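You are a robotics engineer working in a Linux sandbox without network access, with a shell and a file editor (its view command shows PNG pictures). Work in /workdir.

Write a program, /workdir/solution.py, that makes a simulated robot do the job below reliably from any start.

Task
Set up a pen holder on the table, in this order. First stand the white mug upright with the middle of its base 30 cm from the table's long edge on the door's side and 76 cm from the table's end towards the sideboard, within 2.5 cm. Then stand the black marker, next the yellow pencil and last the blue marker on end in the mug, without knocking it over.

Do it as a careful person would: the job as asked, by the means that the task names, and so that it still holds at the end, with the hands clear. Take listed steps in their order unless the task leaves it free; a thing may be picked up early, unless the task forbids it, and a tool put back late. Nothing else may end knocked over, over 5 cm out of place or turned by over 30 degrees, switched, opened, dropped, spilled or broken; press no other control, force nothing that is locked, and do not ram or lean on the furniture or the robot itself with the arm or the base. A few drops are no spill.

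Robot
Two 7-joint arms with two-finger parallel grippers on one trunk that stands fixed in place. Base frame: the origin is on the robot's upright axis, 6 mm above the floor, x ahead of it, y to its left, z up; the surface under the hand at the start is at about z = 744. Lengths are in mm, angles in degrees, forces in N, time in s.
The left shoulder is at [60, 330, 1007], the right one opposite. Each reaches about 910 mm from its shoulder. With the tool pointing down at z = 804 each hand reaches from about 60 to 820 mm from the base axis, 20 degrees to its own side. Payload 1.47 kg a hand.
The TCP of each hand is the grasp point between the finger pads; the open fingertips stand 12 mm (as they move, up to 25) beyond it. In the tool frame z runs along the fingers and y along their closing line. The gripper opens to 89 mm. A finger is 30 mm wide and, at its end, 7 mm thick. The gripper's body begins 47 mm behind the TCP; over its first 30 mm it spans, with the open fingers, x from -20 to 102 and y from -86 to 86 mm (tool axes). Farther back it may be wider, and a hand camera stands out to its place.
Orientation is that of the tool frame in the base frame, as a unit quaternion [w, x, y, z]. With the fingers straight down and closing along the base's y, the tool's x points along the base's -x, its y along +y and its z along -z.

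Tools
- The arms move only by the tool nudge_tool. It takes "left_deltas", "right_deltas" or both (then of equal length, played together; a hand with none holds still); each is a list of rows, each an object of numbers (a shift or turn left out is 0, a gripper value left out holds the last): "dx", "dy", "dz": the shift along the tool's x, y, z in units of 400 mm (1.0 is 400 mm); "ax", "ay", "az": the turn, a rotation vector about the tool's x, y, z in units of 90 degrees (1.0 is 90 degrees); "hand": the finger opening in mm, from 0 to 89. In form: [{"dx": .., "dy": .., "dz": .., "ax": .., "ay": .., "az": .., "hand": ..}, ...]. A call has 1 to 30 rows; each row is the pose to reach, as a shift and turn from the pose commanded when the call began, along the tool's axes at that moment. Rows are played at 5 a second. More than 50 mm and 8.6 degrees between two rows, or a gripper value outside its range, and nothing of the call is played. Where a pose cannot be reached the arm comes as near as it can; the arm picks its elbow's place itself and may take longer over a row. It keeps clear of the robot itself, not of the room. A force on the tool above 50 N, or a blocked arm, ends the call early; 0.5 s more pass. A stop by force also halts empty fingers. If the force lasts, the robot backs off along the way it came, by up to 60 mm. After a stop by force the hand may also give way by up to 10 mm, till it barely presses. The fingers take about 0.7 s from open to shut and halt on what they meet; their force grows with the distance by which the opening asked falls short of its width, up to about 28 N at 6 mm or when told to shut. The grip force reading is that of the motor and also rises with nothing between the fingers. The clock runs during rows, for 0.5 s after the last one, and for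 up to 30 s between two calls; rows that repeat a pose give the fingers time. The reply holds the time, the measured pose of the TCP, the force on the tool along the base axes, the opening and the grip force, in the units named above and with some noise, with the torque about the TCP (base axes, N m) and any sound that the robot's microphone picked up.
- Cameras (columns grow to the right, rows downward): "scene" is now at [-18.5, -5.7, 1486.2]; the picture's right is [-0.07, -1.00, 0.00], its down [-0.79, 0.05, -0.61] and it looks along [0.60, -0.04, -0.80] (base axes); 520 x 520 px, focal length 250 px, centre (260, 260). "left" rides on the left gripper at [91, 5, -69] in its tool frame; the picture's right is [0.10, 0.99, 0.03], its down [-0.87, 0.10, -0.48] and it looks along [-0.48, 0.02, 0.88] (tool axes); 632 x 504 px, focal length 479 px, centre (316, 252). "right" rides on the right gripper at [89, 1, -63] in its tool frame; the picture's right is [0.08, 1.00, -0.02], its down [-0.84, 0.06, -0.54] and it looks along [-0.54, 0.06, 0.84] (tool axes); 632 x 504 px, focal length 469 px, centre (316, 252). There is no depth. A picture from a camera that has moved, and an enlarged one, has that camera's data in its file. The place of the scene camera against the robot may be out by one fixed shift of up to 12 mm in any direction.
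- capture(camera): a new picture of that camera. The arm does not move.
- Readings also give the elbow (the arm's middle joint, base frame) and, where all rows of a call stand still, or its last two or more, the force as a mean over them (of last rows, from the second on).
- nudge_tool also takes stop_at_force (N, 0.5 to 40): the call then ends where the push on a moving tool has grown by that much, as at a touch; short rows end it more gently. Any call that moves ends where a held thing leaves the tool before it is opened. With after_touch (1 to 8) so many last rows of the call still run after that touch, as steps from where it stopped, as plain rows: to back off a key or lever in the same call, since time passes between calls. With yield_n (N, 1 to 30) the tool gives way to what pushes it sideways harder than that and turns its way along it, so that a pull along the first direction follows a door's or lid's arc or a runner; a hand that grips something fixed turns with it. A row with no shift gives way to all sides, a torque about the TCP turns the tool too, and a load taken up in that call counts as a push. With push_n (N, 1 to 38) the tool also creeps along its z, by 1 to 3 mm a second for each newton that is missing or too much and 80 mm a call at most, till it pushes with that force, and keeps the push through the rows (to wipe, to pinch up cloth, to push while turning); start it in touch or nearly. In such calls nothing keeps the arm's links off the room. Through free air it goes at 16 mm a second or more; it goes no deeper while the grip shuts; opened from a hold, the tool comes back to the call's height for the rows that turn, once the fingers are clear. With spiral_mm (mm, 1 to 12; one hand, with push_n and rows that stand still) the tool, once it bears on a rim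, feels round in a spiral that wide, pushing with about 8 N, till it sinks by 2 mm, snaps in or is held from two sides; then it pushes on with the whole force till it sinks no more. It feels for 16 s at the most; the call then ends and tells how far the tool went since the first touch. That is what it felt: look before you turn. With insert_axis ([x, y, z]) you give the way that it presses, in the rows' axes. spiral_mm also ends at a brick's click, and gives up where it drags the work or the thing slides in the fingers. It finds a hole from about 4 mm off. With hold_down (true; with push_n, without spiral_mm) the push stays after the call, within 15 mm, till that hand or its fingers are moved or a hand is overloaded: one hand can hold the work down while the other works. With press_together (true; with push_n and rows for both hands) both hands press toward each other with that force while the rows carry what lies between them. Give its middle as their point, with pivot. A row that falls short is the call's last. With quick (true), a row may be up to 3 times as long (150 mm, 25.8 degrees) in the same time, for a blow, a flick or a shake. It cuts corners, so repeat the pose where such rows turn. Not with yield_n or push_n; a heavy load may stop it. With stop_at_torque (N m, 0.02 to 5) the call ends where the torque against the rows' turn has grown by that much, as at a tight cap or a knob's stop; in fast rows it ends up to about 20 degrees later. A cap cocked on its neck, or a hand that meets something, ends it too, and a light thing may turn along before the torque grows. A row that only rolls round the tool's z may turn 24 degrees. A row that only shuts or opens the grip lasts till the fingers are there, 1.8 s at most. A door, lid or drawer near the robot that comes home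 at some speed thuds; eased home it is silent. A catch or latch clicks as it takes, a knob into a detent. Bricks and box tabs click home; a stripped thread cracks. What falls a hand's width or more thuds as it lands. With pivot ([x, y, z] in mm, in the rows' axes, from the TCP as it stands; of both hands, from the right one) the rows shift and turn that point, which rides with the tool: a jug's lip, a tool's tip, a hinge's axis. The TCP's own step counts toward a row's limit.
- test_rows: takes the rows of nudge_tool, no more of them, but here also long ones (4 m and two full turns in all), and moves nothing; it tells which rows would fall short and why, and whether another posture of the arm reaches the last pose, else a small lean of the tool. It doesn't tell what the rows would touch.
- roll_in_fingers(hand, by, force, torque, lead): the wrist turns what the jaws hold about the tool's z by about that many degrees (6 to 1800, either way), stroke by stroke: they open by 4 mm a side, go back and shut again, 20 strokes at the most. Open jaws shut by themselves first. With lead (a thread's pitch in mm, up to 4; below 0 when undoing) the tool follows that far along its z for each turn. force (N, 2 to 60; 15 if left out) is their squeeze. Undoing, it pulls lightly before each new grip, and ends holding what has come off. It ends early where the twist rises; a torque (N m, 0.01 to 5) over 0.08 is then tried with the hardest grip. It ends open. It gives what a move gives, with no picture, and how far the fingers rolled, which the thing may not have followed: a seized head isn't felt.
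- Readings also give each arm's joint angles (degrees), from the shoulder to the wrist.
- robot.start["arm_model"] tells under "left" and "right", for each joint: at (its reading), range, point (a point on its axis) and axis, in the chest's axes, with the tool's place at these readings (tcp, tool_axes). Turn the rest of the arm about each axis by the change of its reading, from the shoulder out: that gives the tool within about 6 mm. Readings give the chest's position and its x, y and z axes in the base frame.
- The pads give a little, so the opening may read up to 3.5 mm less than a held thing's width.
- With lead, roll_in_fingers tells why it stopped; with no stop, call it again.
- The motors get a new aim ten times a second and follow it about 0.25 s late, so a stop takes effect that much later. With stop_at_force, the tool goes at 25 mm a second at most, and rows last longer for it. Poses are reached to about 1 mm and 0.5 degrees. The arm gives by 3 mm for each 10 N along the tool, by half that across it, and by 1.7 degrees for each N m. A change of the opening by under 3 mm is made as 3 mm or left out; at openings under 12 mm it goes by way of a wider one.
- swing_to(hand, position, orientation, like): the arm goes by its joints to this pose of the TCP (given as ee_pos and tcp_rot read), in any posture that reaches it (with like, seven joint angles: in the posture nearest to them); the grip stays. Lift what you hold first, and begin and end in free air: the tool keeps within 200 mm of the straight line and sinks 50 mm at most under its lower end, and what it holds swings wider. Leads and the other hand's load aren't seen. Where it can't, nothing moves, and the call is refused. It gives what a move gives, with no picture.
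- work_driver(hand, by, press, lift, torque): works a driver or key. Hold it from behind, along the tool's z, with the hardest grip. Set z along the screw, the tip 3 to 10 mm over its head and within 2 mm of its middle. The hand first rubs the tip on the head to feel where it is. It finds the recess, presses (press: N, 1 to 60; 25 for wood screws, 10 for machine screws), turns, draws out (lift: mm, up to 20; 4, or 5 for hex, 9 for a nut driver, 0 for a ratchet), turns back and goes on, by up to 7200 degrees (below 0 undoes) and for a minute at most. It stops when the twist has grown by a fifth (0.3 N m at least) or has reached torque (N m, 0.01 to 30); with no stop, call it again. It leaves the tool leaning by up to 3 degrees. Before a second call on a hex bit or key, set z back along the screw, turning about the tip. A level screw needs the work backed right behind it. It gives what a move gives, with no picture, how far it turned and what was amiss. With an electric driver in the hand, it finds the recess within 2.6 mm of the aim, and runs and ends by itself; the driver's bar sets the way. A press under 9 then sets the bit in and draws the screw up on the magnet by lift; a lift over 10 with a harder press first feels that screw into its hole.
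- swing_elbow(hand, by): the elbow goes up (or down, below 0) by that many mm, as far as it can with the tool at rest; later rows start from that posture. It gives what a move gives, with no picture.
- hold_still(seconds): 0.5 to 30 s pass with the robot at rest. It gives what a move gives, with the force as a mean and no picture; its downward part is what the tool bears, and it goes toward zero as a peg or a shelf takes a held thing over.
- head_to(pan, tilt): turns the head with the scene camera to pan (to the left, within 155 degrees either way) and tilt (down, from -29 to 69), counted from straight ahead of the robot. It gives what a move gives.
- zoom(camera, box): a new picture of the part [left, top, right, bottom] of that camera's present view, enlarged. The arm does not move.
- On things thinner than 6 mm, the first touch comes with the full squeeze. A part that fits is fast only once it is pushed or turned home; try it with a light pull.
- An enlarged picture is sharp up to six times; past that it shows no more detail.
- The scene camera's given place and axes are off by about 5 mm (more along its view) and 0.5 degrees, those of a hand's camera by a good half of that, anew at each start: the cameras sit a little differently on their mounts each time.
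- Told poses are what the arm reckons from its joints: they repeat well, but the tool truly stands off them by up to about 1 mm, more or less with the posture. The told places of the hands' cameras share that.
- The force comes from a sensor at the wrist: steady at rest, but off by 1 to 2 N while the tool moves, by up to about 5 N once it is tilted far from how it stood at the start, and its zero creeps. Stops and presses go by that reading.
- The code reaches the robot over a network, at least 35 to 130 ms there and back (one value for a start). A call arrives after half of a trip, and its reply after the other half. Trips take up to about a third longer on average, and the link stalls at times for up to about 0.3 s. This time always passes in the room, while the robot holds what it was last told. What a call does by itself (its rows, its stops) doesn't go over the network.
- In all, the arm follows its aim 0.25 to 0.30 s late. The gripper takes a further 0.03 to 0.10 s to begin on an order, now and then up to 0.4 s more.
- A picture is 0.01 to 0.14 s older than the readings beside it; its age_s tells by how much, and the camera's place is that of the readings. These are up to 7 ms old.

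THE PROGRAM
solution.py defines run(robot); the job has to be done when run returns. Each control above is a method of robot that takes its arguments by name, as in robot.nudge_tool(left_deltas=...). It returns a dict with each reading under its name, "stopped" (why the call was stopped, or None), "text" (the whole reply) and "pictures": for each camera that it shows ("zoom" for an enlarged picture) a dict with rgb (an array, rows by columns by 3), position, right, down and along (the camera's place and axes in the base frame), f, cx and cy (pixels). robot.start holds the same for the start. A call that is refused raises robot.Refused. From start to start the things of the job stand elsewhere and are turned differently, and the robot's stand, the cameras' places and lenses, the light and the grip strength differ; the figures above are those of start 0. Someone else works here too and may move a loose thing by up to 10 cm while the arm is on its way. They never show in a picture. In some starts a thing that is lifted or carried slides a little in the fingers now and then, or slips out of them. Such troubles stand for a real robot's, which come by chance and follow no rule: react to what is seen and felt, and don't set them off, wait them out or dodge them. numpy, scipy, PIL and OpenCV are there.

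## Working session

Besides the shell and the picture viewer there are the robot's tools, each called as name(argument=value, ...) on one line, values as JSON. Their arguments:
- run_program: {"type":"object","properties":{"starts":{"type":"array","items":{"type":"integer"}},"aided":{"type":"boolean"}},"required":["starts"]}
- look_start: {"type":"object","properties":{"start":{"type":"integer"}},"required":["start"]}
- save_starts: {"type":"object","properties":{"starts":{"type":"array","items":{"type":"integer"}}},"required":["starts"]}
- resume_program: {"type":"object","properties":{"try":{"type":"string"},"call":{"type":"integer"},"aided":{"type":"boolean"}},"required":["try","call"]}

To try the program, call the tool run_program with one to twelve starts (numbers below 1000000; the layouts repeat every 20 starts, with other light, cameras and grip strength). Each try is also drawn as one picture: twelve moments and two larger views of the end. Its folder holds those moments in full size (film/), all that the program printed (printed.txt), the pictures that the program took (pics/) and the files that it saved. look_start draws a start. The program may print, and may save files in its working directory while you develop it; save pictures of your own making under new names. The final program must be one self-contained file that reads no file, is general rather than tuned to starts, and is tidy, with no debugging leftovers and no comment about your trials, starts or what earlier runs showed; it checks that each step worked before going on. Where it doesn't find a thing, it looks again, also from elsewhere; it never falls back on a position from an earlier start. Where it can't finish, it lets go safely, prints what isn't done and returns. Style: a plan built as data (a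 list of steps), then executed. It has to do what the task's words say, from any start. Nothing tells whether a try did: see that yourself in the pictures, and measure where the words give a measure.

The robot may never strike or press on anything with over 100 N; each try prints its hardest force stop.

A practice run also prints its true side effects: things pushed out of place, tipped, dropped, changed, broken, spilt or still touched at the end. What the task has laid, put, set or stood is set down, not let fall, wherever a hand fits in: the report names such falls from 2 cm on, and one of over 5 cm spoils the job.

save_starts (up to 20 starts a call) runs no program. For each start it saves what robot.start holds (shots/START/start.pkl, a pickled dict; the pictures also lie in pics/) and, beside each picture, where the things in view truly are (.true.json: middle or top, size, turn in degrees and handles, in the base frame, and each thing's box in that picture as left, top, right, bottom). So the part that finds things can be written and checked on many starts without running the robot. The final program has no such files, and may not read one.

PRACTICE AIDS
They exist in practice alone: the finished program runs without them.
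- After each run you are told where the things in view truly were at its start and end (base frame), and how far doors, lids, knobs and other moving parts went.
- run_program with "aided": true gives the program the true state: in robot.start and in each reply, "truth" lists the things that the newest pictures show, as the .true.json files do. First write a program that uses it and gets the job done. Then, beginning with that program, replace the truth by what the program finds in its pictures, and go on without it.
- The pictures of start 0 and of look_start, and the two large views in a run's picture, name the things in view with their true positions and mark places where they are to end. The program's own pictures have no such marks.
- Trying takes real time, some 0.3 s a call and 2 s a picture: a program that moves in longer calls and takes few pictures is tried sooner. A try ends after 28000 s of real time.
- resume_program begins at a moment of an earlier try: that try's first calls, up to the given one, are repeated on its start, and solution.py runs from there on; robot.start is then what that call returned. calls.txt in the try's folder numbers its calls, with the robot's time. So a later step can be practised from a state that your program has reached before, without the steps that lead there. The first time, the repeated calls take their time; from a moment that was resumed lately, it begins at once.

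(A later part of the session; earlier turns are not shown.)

```bash
cd /workdir && cat dev/build.sh dev/tail.py && cat parts/0_head.py parts/1_vision.py
```

```text
#!/bin/bash
# build.sh [tail]: final program has DEBUG lines stripped; a dev build keeps them and appends the tail
cd /workdir
(cat parts/*.py; echo; echo "DEBUG=[]") > dev/sol.py
if [ -n "$1" ]; then cat dev/sol.py "$@" > solution.py; else cat parts/*.py | grep -v 'DEBUG\.append' > solution.py; fi

# ---- development logging
import pickle, time as _time
np.set_printoptions(precision=1, suppress=True)
_log=open('log.txt','w',buffering=1); _G={'views':[]}
def _f(x):
    return f'{x:.2f}' if isinstance(x,(float,np.floating)) else ('view%d'%x.n if isinstance(x,View) else str(x))
class _D:
    def append(s,x): _log.write('  '+' '.join(_f(v) for v in x)+'\n')
    def __getitem__(s,k): return (0,)
DEBUG=_D()
_print=print
def print(*a): _print(*a); _log.write('!! '+' '.join(map(str,a))+'\n')
_call=Link.call
def _c(self,control,**a):
    r=_call(self,control,**a)
    h=a.get('hand') or ('left' if 'left_deltas' in a else 'right' if 'right_deltas' in a else None)
    _G['n']=_G.get('n',0)+1
    s=f"{_G['n']} t{r['time']} {control} "
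    if h:
        s+=f"{h} {r[h+'_ee_pos']} w{r[h+'_gripper_width']} F{r[h+'_contact_force']} q{np.round(r[h+'_joint angles'])}"
        if 'like' in a and abs(np.array(a['like'])-r[h+'_joint angles']).max()>15: s+=f" POSTURE wanted {np.round(a['like'])}"
    if r['stopped']: s+=' STOP '+('touch' if 'as much as was asked' in r['stopped'] else r['stopped'])
    for k in r:
        if 'sound' in k or 'heard' in k or 'reach' in k: s+=f' NOTE {k}: {r[k]}'
    tr=[t for t in r.get('truth',[]) if t['name'] in('enamel mug','pencil','marker pen')]
    for cam,p in r.get('pictures',{}).items():
        w=_G['work']; s+=f" {cam} view{len(_G['views'])}"
        _G['views'].append(dict(cam=cam,pic={**p,'rgb':cv2.imencode('.png',p['rgb'])[1]},truth=tr,z=w.table_z,mug=w.mug,goal=w.goal,across=w.across,call=_G['n'],standing={k.name:v for k,v in w.standing.items() if isinstance(v,(list,tuple,np.ndarray))},loads={h.name:h.load and dict(vars(h.load)) for h in w.hands},read={k:v for k,v in r.items() if k.startswith(('left_','right_'))}))
        if tr: s+=' TRUE '+' '.join(f"{t['name'][:3]}{[int(v) for v in t['centre']]}y{t['yaw']:.0f}h{t['foot_top_z'][1]-t['foot_top_z'][0]:.0f}" for t in tr)
    _log.write(s+'\n'); return r
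Link.call=_c
_vi=View.__init__
def _v(s,p): _vi(s,p); s.n=len(_G['views'])-1
View.__init__=_v
_wi=Workplace.__init__
def _w(s,r): _G['work']=s; _wi(s,r)
Workplace.__init__=_w
_run=run
def run(robot):
    try: _run(robot)
    finally:
        w=_G['work']; _log.write(f'END goal {w.goal} mug {w.mug} cpu {_time.process_time():.0f}\n')
        pickle.dump(_G['views'],open('views.pkl','wb'))
"""Set up a pen holder: stand the mug on its place, then stand three pens in it.

The robot stands at the table's long edge on the door's side, with the sideboard to its right.
Lengths are in mm and angles in degrees; places are in the base frame unless said otherwise.
"""
import copy
from dataclasses import dataclass
from itertools import product
from typing import Callable

import cv2
import numpy as np
from scipy import ndimage
from scipy.spatial.transform import Rotation

# ---------------------------------------------------------------- the job and its things

FROM_EDGE = 300.0
FROM_END = 760.0
TABLE_HEIGHT_ABOUT = 748.0
TABLE_HEIGHT_SPREAD = 25.0

MUG_HEIGHT = 80.0
MUG_FLOOR = 4.0
MUG_INNER = 39.0
MUG_LIP = 41.5
MUG_OUTER = 43.0
HANDLE_REACH = 75.0


@dataclass(frozen=True)
class Pen:
    """Its head is the cap or the point; offsets count from its middle towards the head."""
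    name: str
    colour: str
    length: float
    radius: float
    light_part: tuple


BLACK_MARKER = Pen("black marker", "black", 135.0, 8.7, (-59.0, 20.0))
PENCIL = Pen("yellow pencil", "yellow", 172.0, 3.7, (-86.0, 82.0))
BLUE_MARKER = Pen("blue marker", "blue", 135.0, 8.7, (-59.0, 20.0))
PENS = (BLACK_MARKER, PENCIL, BLUE_MARKER)


@dataclass
class PenPose:
    middle: np.ndarray
    to_head: np.ndarray


# ---------------------------------------------------------------- geometry

UP = np.array([0.0, 0.0, 1.0])


def norm(vector):
    return np.linalg.norm(vector, axis=-1)


def unit(vector):
    return vector / norm(vector)[..., None]


def level(azimuth):
    """The level unit vector(s) at this angle from straight ahead."""
    angle = np.radians(azimuth)
    return np.stack([np.cos(angle), np.sin(angle), np.zeros_like(angle)], axis=-1)


def azimuth_of(vector):
    return np.degrees(np.arctan2(vector[1], vector[0]))


def at_height(point, z):
    return np.array([point[0], point[1], z], float)


def turn(axis, angle):
    return cv2.Rodrigues(np.asarray(axis, float) * np.radians(angle))[0]


def grid(origin, row_axis, rows, column_axis, columns):
    """A flat lattice of points, as an array of rows by columns by 3."""
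    return (origin + np.multiply.outer(rows, row_axis)[:, None]
            + np.multiply.outer(columns, column_axis)[None])


def robust_fit(terms, values, tolerance):
    """Linear least squares that shrugs off outliers; gives the weights and the residuals."""
    residuals = values - np.median(values)
    for slack in (4, 3, 2, 1, 1, 1):
        trust = 1 / (1 + (residuals / (slack * tolerance)) ** 2)
        weights = np.linalg.lstsq(terms * trust[:, None], values * trust, rcond=None)[0]
        residuals = values - terms @ weights
    return weights, residuals


# ---------------------------------------------------------------- seeing

# Weights on the logarithms of red, green and blue. Differences of these between two spots
# hardly depend on the exposure or on the colour of the light.
LIGHTNESS = np.array([0.5, 0.5, 0.0], np.float32)
PALENESS = np.array([0.0, 0.7, 0.3], np.float32)
BLUENESS = np.array([-1.0, 0.0, 1.0], np.float32)
YELLOWNESS = np.array([0.0, 1.0, -1.0], np.float32)


class View:
    """A picture with its camera. What it does not show reads as NaN."""

    def __init__(self, picture):
        self.image = np.log(cv2.GaussianBlur(picture["rgb"].astype(np.float32), (0, 0), 0.6) + 12)
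        self.position = np.array(picture["position"], float)
        self.axes = np.array([picture[name] for name in ("right", "down", "along")], float)
        self.focal = picture["f"]
        self.centre = np.array([picture["cx"], picture["cy"]]) - 0.5

    def pixels(self, points):
        seen = (points - self.position) @ self.axes.T
        return self.centre + self.focal * seen[..., :2] / np.maximum(seen[..., 2:], 1.0)

    def hide(self, corners):
        """Blanks what lies behind the convex body with these corners."""
        outline = cv2.convexHull(np.clip(self.pixels(corners), -9999, 9999).astype(np.int32))
        cover = cv2.fillConvexPoly(np.zeros(self.image.shape[:2], np.uint8), outline, 1)
        self.image[cover > 0] = np.nan

    def colours(self, lattice):
        return cv2.remap(self.image, self.pixels(lattice).astype(np.float32), None,
                         cv2.INTER_LINEAR, borderValue=(np.nan,) * 3)


def evidence(contrast, full):
    """Maps a contrast to 0..1, where `full` or more counts as 1 and the unseen as 0."""
    return np.clip(np.nan_to_num(contrast) / full, 0, 1)


def rise(values, span, axis=-1):
    """By how much the values grow from `span` samples before to `span` samples after."""
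    kernel = np.zeros(2 * span + 1)
    kernel[[0, -1]] = -1, 1
    return np.nan_to_num(ndimage.correlate1d(values, kernel, axis=axis, mode="nearest"))


def edge_support(views, origin, outward, offsets, stations):
    """For each offset along `outward`: the length over which dark wood gives way to light floor."""
    lattice = grid(origin, outward, offsets, np.cross(UP, outward), stations)
    votes = [evidence(rise(view.colours(lattice) @ PALENESS, 2, axis=0) - 0.08, 0.2) for view in views]
    votes = ndimage.uniform_filter1d(np.max(votes, axis=0), 3, axis=0)
    return votes.sum(axis=1) * (stations[1] - stations[0])


def find_table_corner(views, table_z):
    """Where the near edge meets the right end, and the direction across the table; or None."""
    origin = np.array([400.0, 0.0, table_z])
    offsets = np.arange(-180.0, 180.0, 2.0)
    lines = []
    for azimuth in np.arange(-15, 15.1, 0.25):
        support = edge_support(views, origin, -level(azimuth), offsets, np.arange(-500.0, 900.0, 6.0))
        lines.append((support.max(), azimuth, offsets[support.argmax()]))
    length, azimuth, offset = max(lines)
    if length < 400:
        return None
    across, along = level(azimuth), level(azimuth - 90)
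    on_edge = origin - offset * across
    offsets = np.arange(450.0, 1100.0, 2.0)
    support = edge_support(views, on_edge, along, offsets, np.arange(50.0, 290.0, 3.0))
    if support.max() < 110:
        return None
    return on_edge + offsets[support.argmax()] * along, across


def light_bars(view, centre, reach, pen):
    """The likeliest middles and azimuths of bars that have the size of the pen's light part."""
    step = 2.0
    length = round((pen.light_part[1] - pen.light_part[0]) / step)
    inner, outer = int(0.5 * pen.radius / step), round((1.25 * pen.radius + 4) / step)
    along_bar = np.r_[np.full(6, -0.3 / 6), np.zeros(2), np.full(length, 1 / length),
                      np.zeros(2), np.full(6, -0.3 / 6)]
    span = np.arange(-reach - pen.length / 2, reach + pen.length / 2, step)
    flat = view.colours(grid(centre, level(90), span, level(0), span)) @ LIGHTNESS
    pivot = (-span[0] / step,) * 2
    bars = []
    for azimuth in range(0, 180, 3):
        shade = cv2.warpAffine(flat, cv2.getRotationMatrix2D(pivot, azimuth, 1), flat.shape,
                               borderValue=np.nan)
        ridge = (np.minimum(np.roll(shade, inner, 0), np.roll(shade, -inner, 0))
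                 - np.fmax(np.roll(shade, outer, 0), np.roll(shade, -outer, 0)))
        score = cv2.filter2D(evidence(ridge, 0.45), -1, along_bar[None])
        for _ in range(3):
            row, column = np.unravel_index(score.argmax(), score.shape)
            middle = centre + span[row] * level(azimuth + 90) + span[column] * level(azimuth)
            bars.append((score[row, column], middle, azimuth))
            cv2.circle(score, (int(column), int(row)), 10, 0, -1)
    distinct = []
    for score, middle, azimuth in sorted(bars, key=lambda bar: -bar[0]):
        if score > 0.45 and all(norm(middle - other) > 16 for other, _ in distinct):
            distinct.append((middle, azimuth))
    return distinct[:6]


def facing(view, middle, direction):
    """The unit vector across a bar that points most nearly at the camera."""
    to_camera = view.position - middle
    return unit(to_camera - (to_camera @ direction) * direction)


def fit_bar_axis(view, middle, azimuth, pen):
    """Centres the axis between the bar's sides; also gives the share of it that has such sides."""
    half = 0.42 * (pen.light_part[1] - pen.light_part[0])
    stations, offsets = np.linspace(-half, half, 30), np.arange(-15.0, 15.1, 0.25)
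    for _ in range(2):
        across = level(azimuth + 90) / facing(view, middle, level(azimuth))[2]
        shade = view.colours(grid(middle, level(azimuth), stations, across, offsets))
        slope = rise(np.exp(shade @ LIGHTNESS), 4)
        right = offsets[np.argmax(slope * (abs(offsets + pen.radius) < 5), axis=1)]
        left = offsets[np.argmin(slope * (abs(offsets - pen.radius) < 5), axis=1)]
        (shift, skew), residuals = robust_fit(np.c_[np.ones(30), stations], (left + right) / 2, 0.5)
        middle = middle + shift * across
        azimuth = azimuth_of(level(azimuth) + skew * across)
    sound = (abs(residuals) < 1.3) & (abs(left - right - 2 * pen.radius + 0.5) < 4.3)
    return middle, level(azimuth), sound.mean()


def fit_bar_ends(view, middle, direction, pen):
    """Centres the bar between its two ends; gives None if these are not both seen."""
    half = (pen.light_part[1] - pen.light_part[0]) / 2
    stations = np.arange(-half - 25, half + 25, 0.5)
    skin = middle + pen.radius * facing(view, middle, direction)
    line = grid(skin, UP, [0.0], direction, stations)
    slope = np.clip(rise(view.colours(line)[0] @ LIGHTNESS, 4), -0.6, 0.6)
    slope = ndimage.uniform_filter1d(slope, 7)
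    misfit = abs(stations[None] - stations[:, None] - 2 * half) / (2 * half)
    score = slope[:, None] - slope[None] - 2 * misfit - 9 * (misfit > 0.09)
    first, last = np.unravel_index(score.argmax(), score.shape)
    if min(slope[first], -slope[last]) < 0.1:
        return None
    return middle + direction * (stations[first] + stations[last]) / 2


def cross_section(view, middle, direction, start, end, offsets):
    """The colours across a bar, averaged along it from `start` to `end`."""
    across = np.cross(facing(view, middle, direction), direction)
    lattice = grid(middle, direction, np.linspace(start, end, 24), across, offsets)
    return np.ma.masked_invalid(view.colours(lattice)).mean(axis=0).filled(np.nan)


def read_marker(view, middle, direction, pen):
    """How well the cap beside a white barrel has this marker's colour, and where it lies."""
    half = (pen.light_part[1] - pen.light_part[0]) / 2
    offsets = np.arange(-16.0, 16.1, 1.0)
    core = abs(offsets) <= 7
    barrel = cross_section(view, middle, direction, -30, 30, offsets)[core].mean(axis=0)
    ends = []
    for way in (direction, -direction):
        section = cross_section(view, middle, way, half + 17, half + 41, offsets)
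        cap = section[core]
        flanks = np.array([section[:4].mean(axis=0), section[-4:].mean(axis=0)])
        shading = abs((cap[None] - flanks[:, None]) @ LIGHTNESS).mean(axis=1)
        stands_out = np.fmin.reduce(shading + 2 * (cap.mean(axis=0) - flanks) @ BLUENESS)
        blueness = np.sort((cap - barrel) @ BLUENESS)[-7:].mean()
        ends.append((np.nan_to_num(stands_out), blueness, way))
    (bare, _, _), (capped, blueness, way) = sorted(ends, key=lambda end: end[0])
    DEBUG.append(("cap", bare, capped, blueness))
    if capped < max(0.15, bare + 0.1):
        return 0.0, way
    return (blueness - 0.38 if pen.colour == "blue" else 0.5 - blueness), way


def read_pencil(view, middle, direction, pen):
    """How yellow a thin bar is against its ferrule, and where its point lies."""
    skin = middle + pen.radius * facing(view, middle, direction)
    body = cross_section(view, skin, direction, -50, 50, [-1.5, 1.5]).mean(axis=0) @ YELLOWNESS
    ends = []
    for way in (direction, -direction):
        neck = cross_section(view, skin, way, 62, 70, [-1.5, 1.5]).mean(axis=0) @ YELLOWNESS
        bluntness = cross_section(view, skin, way, 76, 82, [-2.5, 2.5]).mean(axis=0) @ LIGHTNESS
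        ends.append((neck - bluntness, neck, way))
    (_, ferrule, _), (_, neck, way) = sorted(ends, key=lambda end: end[0])
    DEBUG.append(("pencil", body, body - min(ferrule, neck), abs(ends[0][0] - ends[1][0])))
    return body - min(ferrule, neck) - 0.05, way


def find_pen(view, pen, around, reach):
    """The pose of this pen where it lies on the table within `reach` of `around`; or None."""
    read = read_pencil if pen is PENCIL else read_marker
    best, best_match = None, 0.0
    for middle, azimuth in light_bars(view, around + pen.radius * UP, reach, pen):
        middle, direction, soundness = fit_bar_axis(view, middle, azimuth, pen)
        DEBUG.append(("bar", middle.round(), soundness))
        middle = fit_bar_ends(view, middle, direction, pen) if soundness > 0.7 else None
        if middle is not None:
            match, to_head = read(view, middle, direction, pen)
            if match > best_match:
                best = PenPose(middle - np.mean(pen.light_part) * to_head, to_head)
                best_match = match + 0.05
                DEBUG.append(("best", soundness, *DEBUG[-1][1:]))
    return best


def track_pen(view, pen, pose):
    """Refines a lying pen's pose in a close view; gives None if it no longer lies there."""
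    offset = np.mean(pen.light_part)
    expected = pose.middle + offset * pose.to_head
    middle, direction, soundness = fit_bar_axis(view, expected, azimuth_of(pose.to_head), pen)
    centred = fit_bar_ends(view, middle, direction, pen)
    DEBUG.append(("track", soundness, middle - expected, centred is not None and centred - middle))
    if soundness < 0.55 or direction @ pose.to_head < np.cos(np.radians(6)):
        return None
    return PenPose((middle if centred is None else centred) - offset * direction, direction)


def fit_rim(view, centre):
    """Fits a circle to the inner edge of the mug's blue rim: its centre, radius and seen share."""
    rays, radii = level(np.arange(0, 360, 4)), np.arange(MUG_LIP - 6, MUG_LIP + 6, 0.25)
    for _ in range(3):
        slope = rise(view.colours(centre + rays[:, None] * radii[:, None]) @ LIGHTNESS, 4)
        seen = slope.min(axis=1) < -0.12
        if seen.sum() < 20:
            return centre, 0.0, 0.0
        edge = radii[slope.argmin(axis=1)][seen]
        (radius, *shift), residuals = robust_fit(np.c_[np.ones(len(edge)), rays[seen, :2]], edge, 0.5)
        centre = centre + np.r_[shift, 0]
    return centre, radius, np.sum(abs(residuals) < 1.2) / len(rays)


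def find_mug(view, around, reach):
    """The middle of the base of the upright mug within `reach` of `around`; or None."""
    step = 1.0
    span = np.arange(-reach - MUG_OUTER, reach + MUG_OUTER, step)
    lattice = grid(around + MUG_HEIGHT * UP, level(0), span, level(90), span)
    flat = view.colours(lattice)
    flat = np.dstack([-flat @ LIGHTNESS, 2 * flat @ BLUENESS])
    score = np.zeros(flat.shape[:2])
    for ray in level(np.arange(0, 360, 15))[:, :2]:
        rim, wall = (np.roll(flat, tuple(-np.round(ray * radius / step).astype(int)), (0, 1))
                     for radius in (MUG_LIP + 1.5, MUG_LIP - 3))
        score += evidence((rim - wall).min(axis=2), 0.4) / 24
    best, best_match = None, 0.95
    for _ in range(3):
        row, column = np.unravel_index(score.argmax(), score.shape)
        centre, radius, share = fit_rim(view, lattice[row, column])
        in_view = np.isfinite(view.colours(centre + MUG_LIP * level(np.arange(0, 360, 4))[None])).mean()
        match = (score[row, column] + share) / max(in_view, 0.6)
        DEBUG.append(("mug", score[row, column], radius, share, in_view, match))
        if match > best_match and abs(radius - MUG_LIP) < 3:
            best, best_match = at_height(centre, around[2]), match
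        cv2.circle(score, (int(column), int(row)), 20, 0, -1)
    return best


def find_handle(view, mug):
    """The azimuth of the mug's handle in a view from above."""
    azimuths = np.arange(0, 360, 3)
    radii = np.linspace(MUG_OUTER + 10, HANDLE_REACH - 7, 10)
    lattice = mug + 0.8 * MUG_HEIGHT * UP + level(azimuths)[:, None] * radii[:, None]
    shade = np.nan_to_num(view.colours(lattice) @ PALENESS).min(axis=1)
    return float(azimuths[ndimage.uniform_filter1d(shade, 3, mode="wrap").argmax()])
```

```bash
cd /workdir && cat parts/2_arm.py parts/3_scene.py
```

```text
# ---------------------------------------------------------------- the robot

FINGERTIP = 25.0
TOUCH_FORCE = 3.0


class Setback(Exception):
    """A step did not go as planned; it may be tried again."""


def tool_axes(heading, slant):
    """Fingers down, then raised by `slant` towards `heading`; the camera is on that side."""
    ahead, (cos, sin, _) = level(heading), level(slant)
    x, z = cos * ahead + sin * UP, sin * ahead - cos * UP
    return np.column_stack([x, np.cross(z, x), z])


class Chain:
    """The kinematics of one arm."""

    LEVER = 300.0

    def __init__(self, start, name):
        model = start["arm_model"][name]
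        chest, chest_axes = np.array(start["chest position"]), np.array(start["chest axes"])
        self.rest = np.array(model["at"])
        self.points = np.array(model["point"]) @ chest_axes + chest
        self.axes = unit(np.array(model["axis"]) @ chest_axes)
        self.tcp = np.array(model["tcp"]) @ chest_axes + chest
        self.tool = Rotation.from_matrix((np.array(model["tool_axes"]) @ chest_axes).T).as_matrix()
        self.low, self.high = (np.array(model["range"]) + [8, -8]).T
        # The elbow stays a little bent, and the wrist does not fold the camera onto the forearm.
        self.low[3], self.low[5], self.high[5] = 18, -40, 140

    def forward(self, joints):
        """The tool's place and axes, and each joint's point and axis."""
        rotation, shift = np.eye(3), np.zeros(3)
        points, axes = np.zeros((7, 3)), np.zeros((7, 3))
        for i in range(7):
            points[i], axes[i] = rotation @ self.points[i] + shift, rotation @ self.axes[i]
            rotation = rotation @ turn(self.axes[i], joints[i] - self.rest[i])
            shift = points[i] - rotation @ self.points[i]
        return rotation @ self.tcp + shift, rotation @ self.tool, points, axes

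    def solve(self, place, tool, seed):
        """Joint angles near `seed` for a pose, with the upper arm hardly twisted; or None."""
        joints = np.array(seed, float)
        for _ in range(40):
            at, turned, points, axes = self.forward(joints)
            error = np.r_[place - at, self.LEVER * cv2.Rodrigues(tool @ turned.T)[0].ravel()]
            jacobian = np.vstack([np.cross(axes, at - points).T, self.LEVER * axes.T])
            pull = np.clip(joints, self.low, self.high) - joints
            stiffness = np.where(pull != 0, 3600.0, 0.0)
            pull[2], stiffness[2] = -joints[2], 16.0
            change = np.degrees(np.linalg.solve(
                jacobian.T @ jacobian + np.diag(stiffness + 4 + 0.3 * error @ error),
                jacobian.T @ error + stiffness * np.radians(pull)))
            if abs(change).max() < 0.1:
                break
            joints += change * min(1.0, 20 / abs(change).max())
        in_range = (joints > self.low - 3).all() and (joints < self.high + 3).all()
        return joints if in_range and norm(error) < 2 else None

    def postures(self, place, tool):
        """The distinct elbow-up postures that reach a pose."""
        to_wrist = place - 240 * tool[:, 2] - self.points[0]
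        found = []
        for forearm_twist in (0, 90, -90) if norm(to_wrist) < 730 else ():
            seed = np.array([azimuth_of(to_wrist) * np.sign(self.axes[0, 2]), 10, 0, 100,
                             forearm_twist, 55, 0])
            _, turned, _, axes = self.forward(seed)
            seed[6] = azimuth_of([turned[:, 1] @ tool[:, 1], np.cross(turned[:, 1], tool[:, 1]) @ axes[6]])
            joints = self.solve(place, tool, seed)
            if joints is not None and all(abs(joints - other).max() > 10 for other in found):
                found.append(joints)
        return found

    @staticmethod
    def strain(joints):
        """How awkward a posture is: twisted, stretched, with a straight wrist or near a limit."""
        _, _, upper, elbow, forearm, wrist, roll = joints
        excess = [abs(upper), 45 - elbow, elbow - 160, abs(forearm) - 115, 20 - wrist, abs(roll) - 115]
        return 0.2 * np.maximum(excess, 0).sum()


class Link:
    """Passes calls on to the robot and keeps its newest readings."""

    def __init__(self, robot):
        self.robot = robot
        self.readings = dict(robot.start)

    def call(self, control, **arguments):
        try:
            reply = getattr(self.robot, control)(**arguments)
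        except self.robot.Refused as refusal:
            raise Setback(f"{control} was refused: {refusal}") from refusal
        self.readings.update(reply)
        return reply


class Hand:
    """One arm with its gripper and camera."""

    def __init__(self, link, name):
        self.link, self.name = link, name
        self.side = 1 if name == "left" else -1
        self.chain = Chain(link.readings, name)
        self.load = None
        view = View(link.readings["pictures"][name])
        self.lens = self.axes.T @ (view.position - self.place)
        self.lens_axes = Rotation.from_matrix(self.axes.T @ view.axes.T).as_matrix()

    def reading(self, what):
        return np.array(self.link.readings[f"{self.name}_{what}"], float)

    @property
    def place(self):
        return self.reading("ee_pos")

    @property
    def axes(self):
        return Rotation.from_quat(np.roll(self.reading("tcp_rot"), -1)).as_matrix()

    @property
    def joints(self):
        return self.reading("joint angles")

    @property
    def opening(self):
        return float(self.reading("gripper_width"))

    def glide(self, place, axes=None, step=25.0, stop_at_force=None):
        """Moves the tool in a straight line by `step` a row; tells whether it was stopped."""
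        shift = self.axes.T @ (place - self.place)
        twist = np.zeros(3)
        if axes is not None:
            twist = Rotation.from_matrix(self.axes.T @ axes).as_rotvec(degrees=True)
        count = int(np.clip(np.ceil(max(norm(shift) / step, norm(twist) / 5)), 1, 30))
        whole = np.r_[shift / 400, twist / 90]
        rows = [dict(zip(("dx", "dy", "dz", "ax", "ay", "az"), (whole * k / count).tolist()))
                for k in range(1, count + 1)]
        guard = {} if stop_at_force is None else {"stop_at_force": stop_at_force}
        return bool(self.link.call("nudge_tool", **{f"{self.name}_deltas": rows}, **guard)["stopped"])

    def swing(self, joints):
        place, axes, _, _ = self.chain.forward(joints)
        orientation = np.roll(Rotation.from_matrix(axes).as_quat(), 1)
        return bool(self.link.call("swing_to", hand=self.name, position=place.tolist(),
                                   orientation=orientation.tolist(), like=joints.tolist())["stopped"])

    def grip(self, opening):
        if abs(opening - self.opening) > 2:
            self.link.call("nudge_tool", **{f"{self.name}_deltas": [{"hand": float(opening)}] * 3})

    def look(self):
        """A picture from the hand's camera, with the fingers blanked."""
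        view = View(self.link.call("capture", camera=self.name)["pictures"][self.name])
        profile = [(-1, FINGERTIP + 2), (9, FINGERTIP + 2), (34, -12), (44, -45), (-1, -45)]
        for side in (1, -1):
            finger = [(x, side * (self.opening / 2 + y), z) for y, z in profile for x in (-18, 18)]
            view.hide(self.place + np.array(finger) @ self.axes.T)
        return view

    def body(self, joints, opening, load=None):
        """Balls (x, y, z, radius) that fill the fingers, the hand, the arm and the load."""
        place, axes, points, _ = self.chain.forward(joints)
        finger = [(x, 3.5, z, 4) for x in (-11, 0, 11) for z in (21, 12)]
        finger += [(-7, 8, -2, 9), (7, 8, -2, 9), (0, 18, -20, 17), (0, 25, -45, 20)]
        balls = [(x, side * (opening / 2 + y), z, r) for x, y, z, r in finger for side in (1, -1)]
        balls += [(0, 20, -82, 36), (0, -20, -82, 36), (0, 0, -125, 44), (0, 0, -175, 44),
                  (0, 0, -235, 55), (60, 0, -115, 25), (*(self.lens - 12 * self.lens_axes[:, 2]), 27)]
        balls = np.array(balls if load is None else [*balls, *load.balls()], float)
        balls[:, :3] = place + balls[:, :3] @ axes.T
        forearm = np.c_[np.linspace(points[3], points[5], 5), np.full(5, 70.0)]
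        return np.vstack([balls, forearm])


@dataclass
class Load:
    """What a hand holds: a round thing from `foot` to `top`, in the tool's frame."""
    name: str
    foot: np.ndarray
    top: np.ndarray
    radius: float

    def balls(self):
        inset = self.radius * unit(self.top - self.foot)
        return np.c_[np.linspace(self.foot + inset, self.top - inset, 12), np.full(12, self.radius)]


# ---------------------------------------------------------------- the workplace

class Clutter:
    """A map of where the table is not bare."""

    CELL = 3.0

    def __init__(self, corner, across):
        self.cells = grid(corner, across, np.arange(12.0, 600.0, self.CELL),
                          np.cross(UP, across), np.arange(30.0, 1480.0, self.CELL))
        self.covered = np.zeros(self.cells.shape[:2], bool)

    def update(self, view):
        colours = view.colours(self.cells)
        seen = np.isfinite(colours[..., 0])
        if seen.any():
            unlike_wood = colours - np.median(colours[seen], axis=0)
            thing = (unlike_wood @ PALENESS > 0.62) | (unlike_wood @ BLUENESS > 0.7)
            self.covered[seen] = ndimage.binary_opening(thing, np.ones((2, 2)))[seen]

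    def erase(self, start, end, radius):
        along = np.clip((self.cells - start) @ (end - start) / max(norm(end - start) ** 2, 1), 0, 1)
        self.covered &= norm((self.cells - start - along[..., None] * (end - start))[..., :2]) > radius

    def posts(self):
        """Upright posts (x, y, top, radius) over the clutter; wider things are taken as taller."""
        depth = ndimage.distance_transform_edt(self.covered) * self.CELL
        spine = self.covered & (depth > ndimage.maximum_filter(depth, 3) - 0.9 * self.CELL)
        radius = depth[spine]
        height = np.interp(radius, [0, 18, 50], [0, 32, 130])
        return np.c_[self.cells[spine] + np.outer(height, UP), radius]


def gap(balls, posts):
    """The least distance between any of the balls and any of the posts."""
    beside = norm(balls[:, None, :2] - posts[None, :, :2]) - posts[:, 3]
    above = balls[:, None, 2] - posts[:, 2]
    distance = np.hypot(np.maximum(beside, 0), np.maximum(above, 0)) + np.maximum(beside, above).clip(max=0)
    return (distance - balls[:, 3:]).min(initial=np.inf)


class Workplace:
    """The robot, what it knows of the table, and its ways to move and look about there."""

    def __init__(self, robot):
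        self.link = Link(robot)
        self.hands = self.left, self.right = Hand(self.link, "left"), Hand(self.link, "right")
        self.table_z = TABLE_HEIGHT_ABOUT
        self.goal = self.across = self.clutter = None
        self.mug = self.handle = None
        self.standing = {}

    def on_table(self, x, y):
        return np.array([x, y, self.table_z], float)

    def mug_posts(self):
        if self.mug is None:
            return np.zeros((0, 4))
        top = self.mug + MUG_HEIGHT * UP
        posts = [(*(top + (MUG_INNER + MUG_OUTER) / 2 * ray), 3) for ray in level(np.arange(0, 360, 10))]
        if self.handle is not None:
            posts += [(*(top + reach * level(self.handle)), 8) for reach in (50, 59, 68)]
        return np.array(posts)

    def pen_posts(self):
        posts = [np.c_[np.linspace(foot, top, 10), np.full(10, pen.radius)]
                 for pen, (foot, top) in self.standing.items()]
        return np.vstack([np.zeros((0, 4)), *posts])

    def clutter_posts(self):
        return np.zeros((0, 4)) if self.clutter is None else self.clutter.posts()

    def posts(self):
        return np.vstack([self.clutter_posts(), self.mug_posts(), self.pen_posts()])

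    def headroom(self, hand, joints, posts):
        balls = hand.body(joints, hand.opening, hand.load)
        return min(gap(balls, posts), (balls[:, 2] - balls[:, 3]).min() - self.table_z)

    def route(self, hand, target):
        """Postures that lead to `target` along the lowest way that keeps clear of everything."""
        start, posts = hand.joints, self.posts()
        here, there = hand.chain.forward(start)[0], hand.chain.forward(target)[0]
        wanted = min(35, self.headroom(hand, start, posts) - 4, self.headroom(hand, target, posts) - 4)
        legs = int(max(abs(target - start).max() / 70, norm(there - here) / 330)) + 1
        best, best_room = None, -np.inf
        for lift in (0, 40, 80, 130, 190, 260):
            stops = [start]
            for share in np.linspace(0, 1, legs + 1)[slice(None) if lift else slice(1, -1)]:
                joints = start + share * (target - start)
                raised = hand.chain.solve(here + share * (there - here) + lift * UP,
                                          hand.chain.forward(joints)[1], joints)
                stops.append(joints if raised is None else raised)
            stops.append(target)
            room = min(self.headroom(hand, joints, posts) for one, other in zip(stops, stops[1:])
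                       for joints in np.linspace(one, other, 9)[1:])
            if room > best_room:
                best, best_room = stops[1:], room
            if room >= wanted:
                break
        DEBUG.append(("route", hand.name, lift, legs, wanted, best_room))
        if best_room < min(wanted, 0):
            raise Setback(f"the {hand.name} arm has no clear way")
        return best

    def travel(self, hand, target):
        for joints in self.route(hand, target):
            if abs(joints - hand.joints).max() > 1:
                stopped = hand.swing(joints)
                check_hold(hand)
                if stopped:
                    raise Setback(f"the {hand.name} arm was stopped on its way")

    def park(self, *hands):
        """Takes arms to their own sides, out of the other's way and of the head camera's view."""
        for hand in hands:
            place = self.on_table(280, 600 * hand.side) + 310 * UP
            if norm(place - hand.place) > 40:
                postures = hand.chain.postures(place, tool_axes(50 * hand.side, 0))
                self.travel(hand, min(postures, key=Chain.strain))

    def other(self, hand):
        return self.left if hand is self.right else self.right

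    def nearest_hand(self, point):
        return self.left if point[1] > 0 else self.right

    def look_at(self, hand, point, height=330.0, aside=(0.0, 0.0, 0.0)):
        """A picture of a point of the table from above it, or as nearly so as the arm reaches."""
        self.park(self.other(hand))
        outward = azimuth_of(point - hand.chain.points[0])
        for setback in (0, 60, 120, 180, 260):
            lens = point + aside + height * UP - setback * level(outward)
            along = unit(point - 0.14 * height * level(outward) - lens)
            right = unit(np.cross(along, level(outward)))
            axes = np.column_stack([right, np.cross(along, right), along]) @ hand.lens_axes.T
            postures = hand.chain.postures(lens - axes @ hand.lens, axes)
            if postures:
                self.travel(hand, min(postures, key=Chain.strain))
                hand.grip(89)
                return hand.look()
        raise Setback("a place to look at is out of reach")

    def head_views(self, points, width):
        """Enlarged pictures of the head camera, each showing about `width` round a point."""
        whole = View(self.link.call("capture", camera="scene")["pictures"]["scene"])
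        size = whole.image.shape[0]
        for point in points:
            half = whole.focal * width / 2 / ((point - whole.position) @ whole.axes[2])
            middle = np.clip(whole.pixels(point), half, size - half)
            box = np.r_[middle - half, middle + half].astype(int).tolist()
            yield View(self.link.call("zoom", camera="scene", box=box)["pictures"]["zoom"])

    def note_clutter(self, view):
        """Maps what a view shows on the table, but for the mug, whose shape is known."""
        view = copy.deepcopy(view)
        if self.mug is not None:
            ring = level(np.arange(0, 360, 30))
            reach = MUG_OUTER + 6 if self.handle is not None else HANDLE_REACH + 10
            view.hide(np.vstack([self.mug + reach * ring + z * UP for z in (0, MUG_HEIGHT)]))
            for *top, radius in np.vstack([self.mug_posts(), self.pen_posts()]):
                view.hide(np.vstack([at_height(top, z) + (radius + 8) * ring for z in (self.table_z, top[2])]))
        self.clutter.update(view)

    def search(self, name, find):
        """Looks over the table for a thing: by the head camera, and failing that by the hands'."""
        self.park(*self.hands)
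        left = np.cross(UP, self.across)
        points = [self.goal - 70 * self.across + offset * left for offset in (-370, 370, 0)]
        views = list(self.head_views(points, 680))
        for view, point in zip(views[::-1], points[::-1]):
            found = find(view, point, 300)
            if found is not None:
                return found, views
        for depth, offset in product((-170, 60), (0, 260, -260, 500, -500)):
            point = self.goal + depth * self.across + offset * left
            found = find(self.look_at(self.nearest_hand(point), point, height=420), point, 260)
            if found is not None:
                return found, views
        raise Setback(f"the {name} is not to be seen")


def check_hold(hand):
    """Raises a setback if the fingers have lost their load."""
    if hand.load is not None and hand.opening < 2:
        name, hand.load = hand.load.name, None
        raise Setback(f"the {name} is not in the fingers")
```

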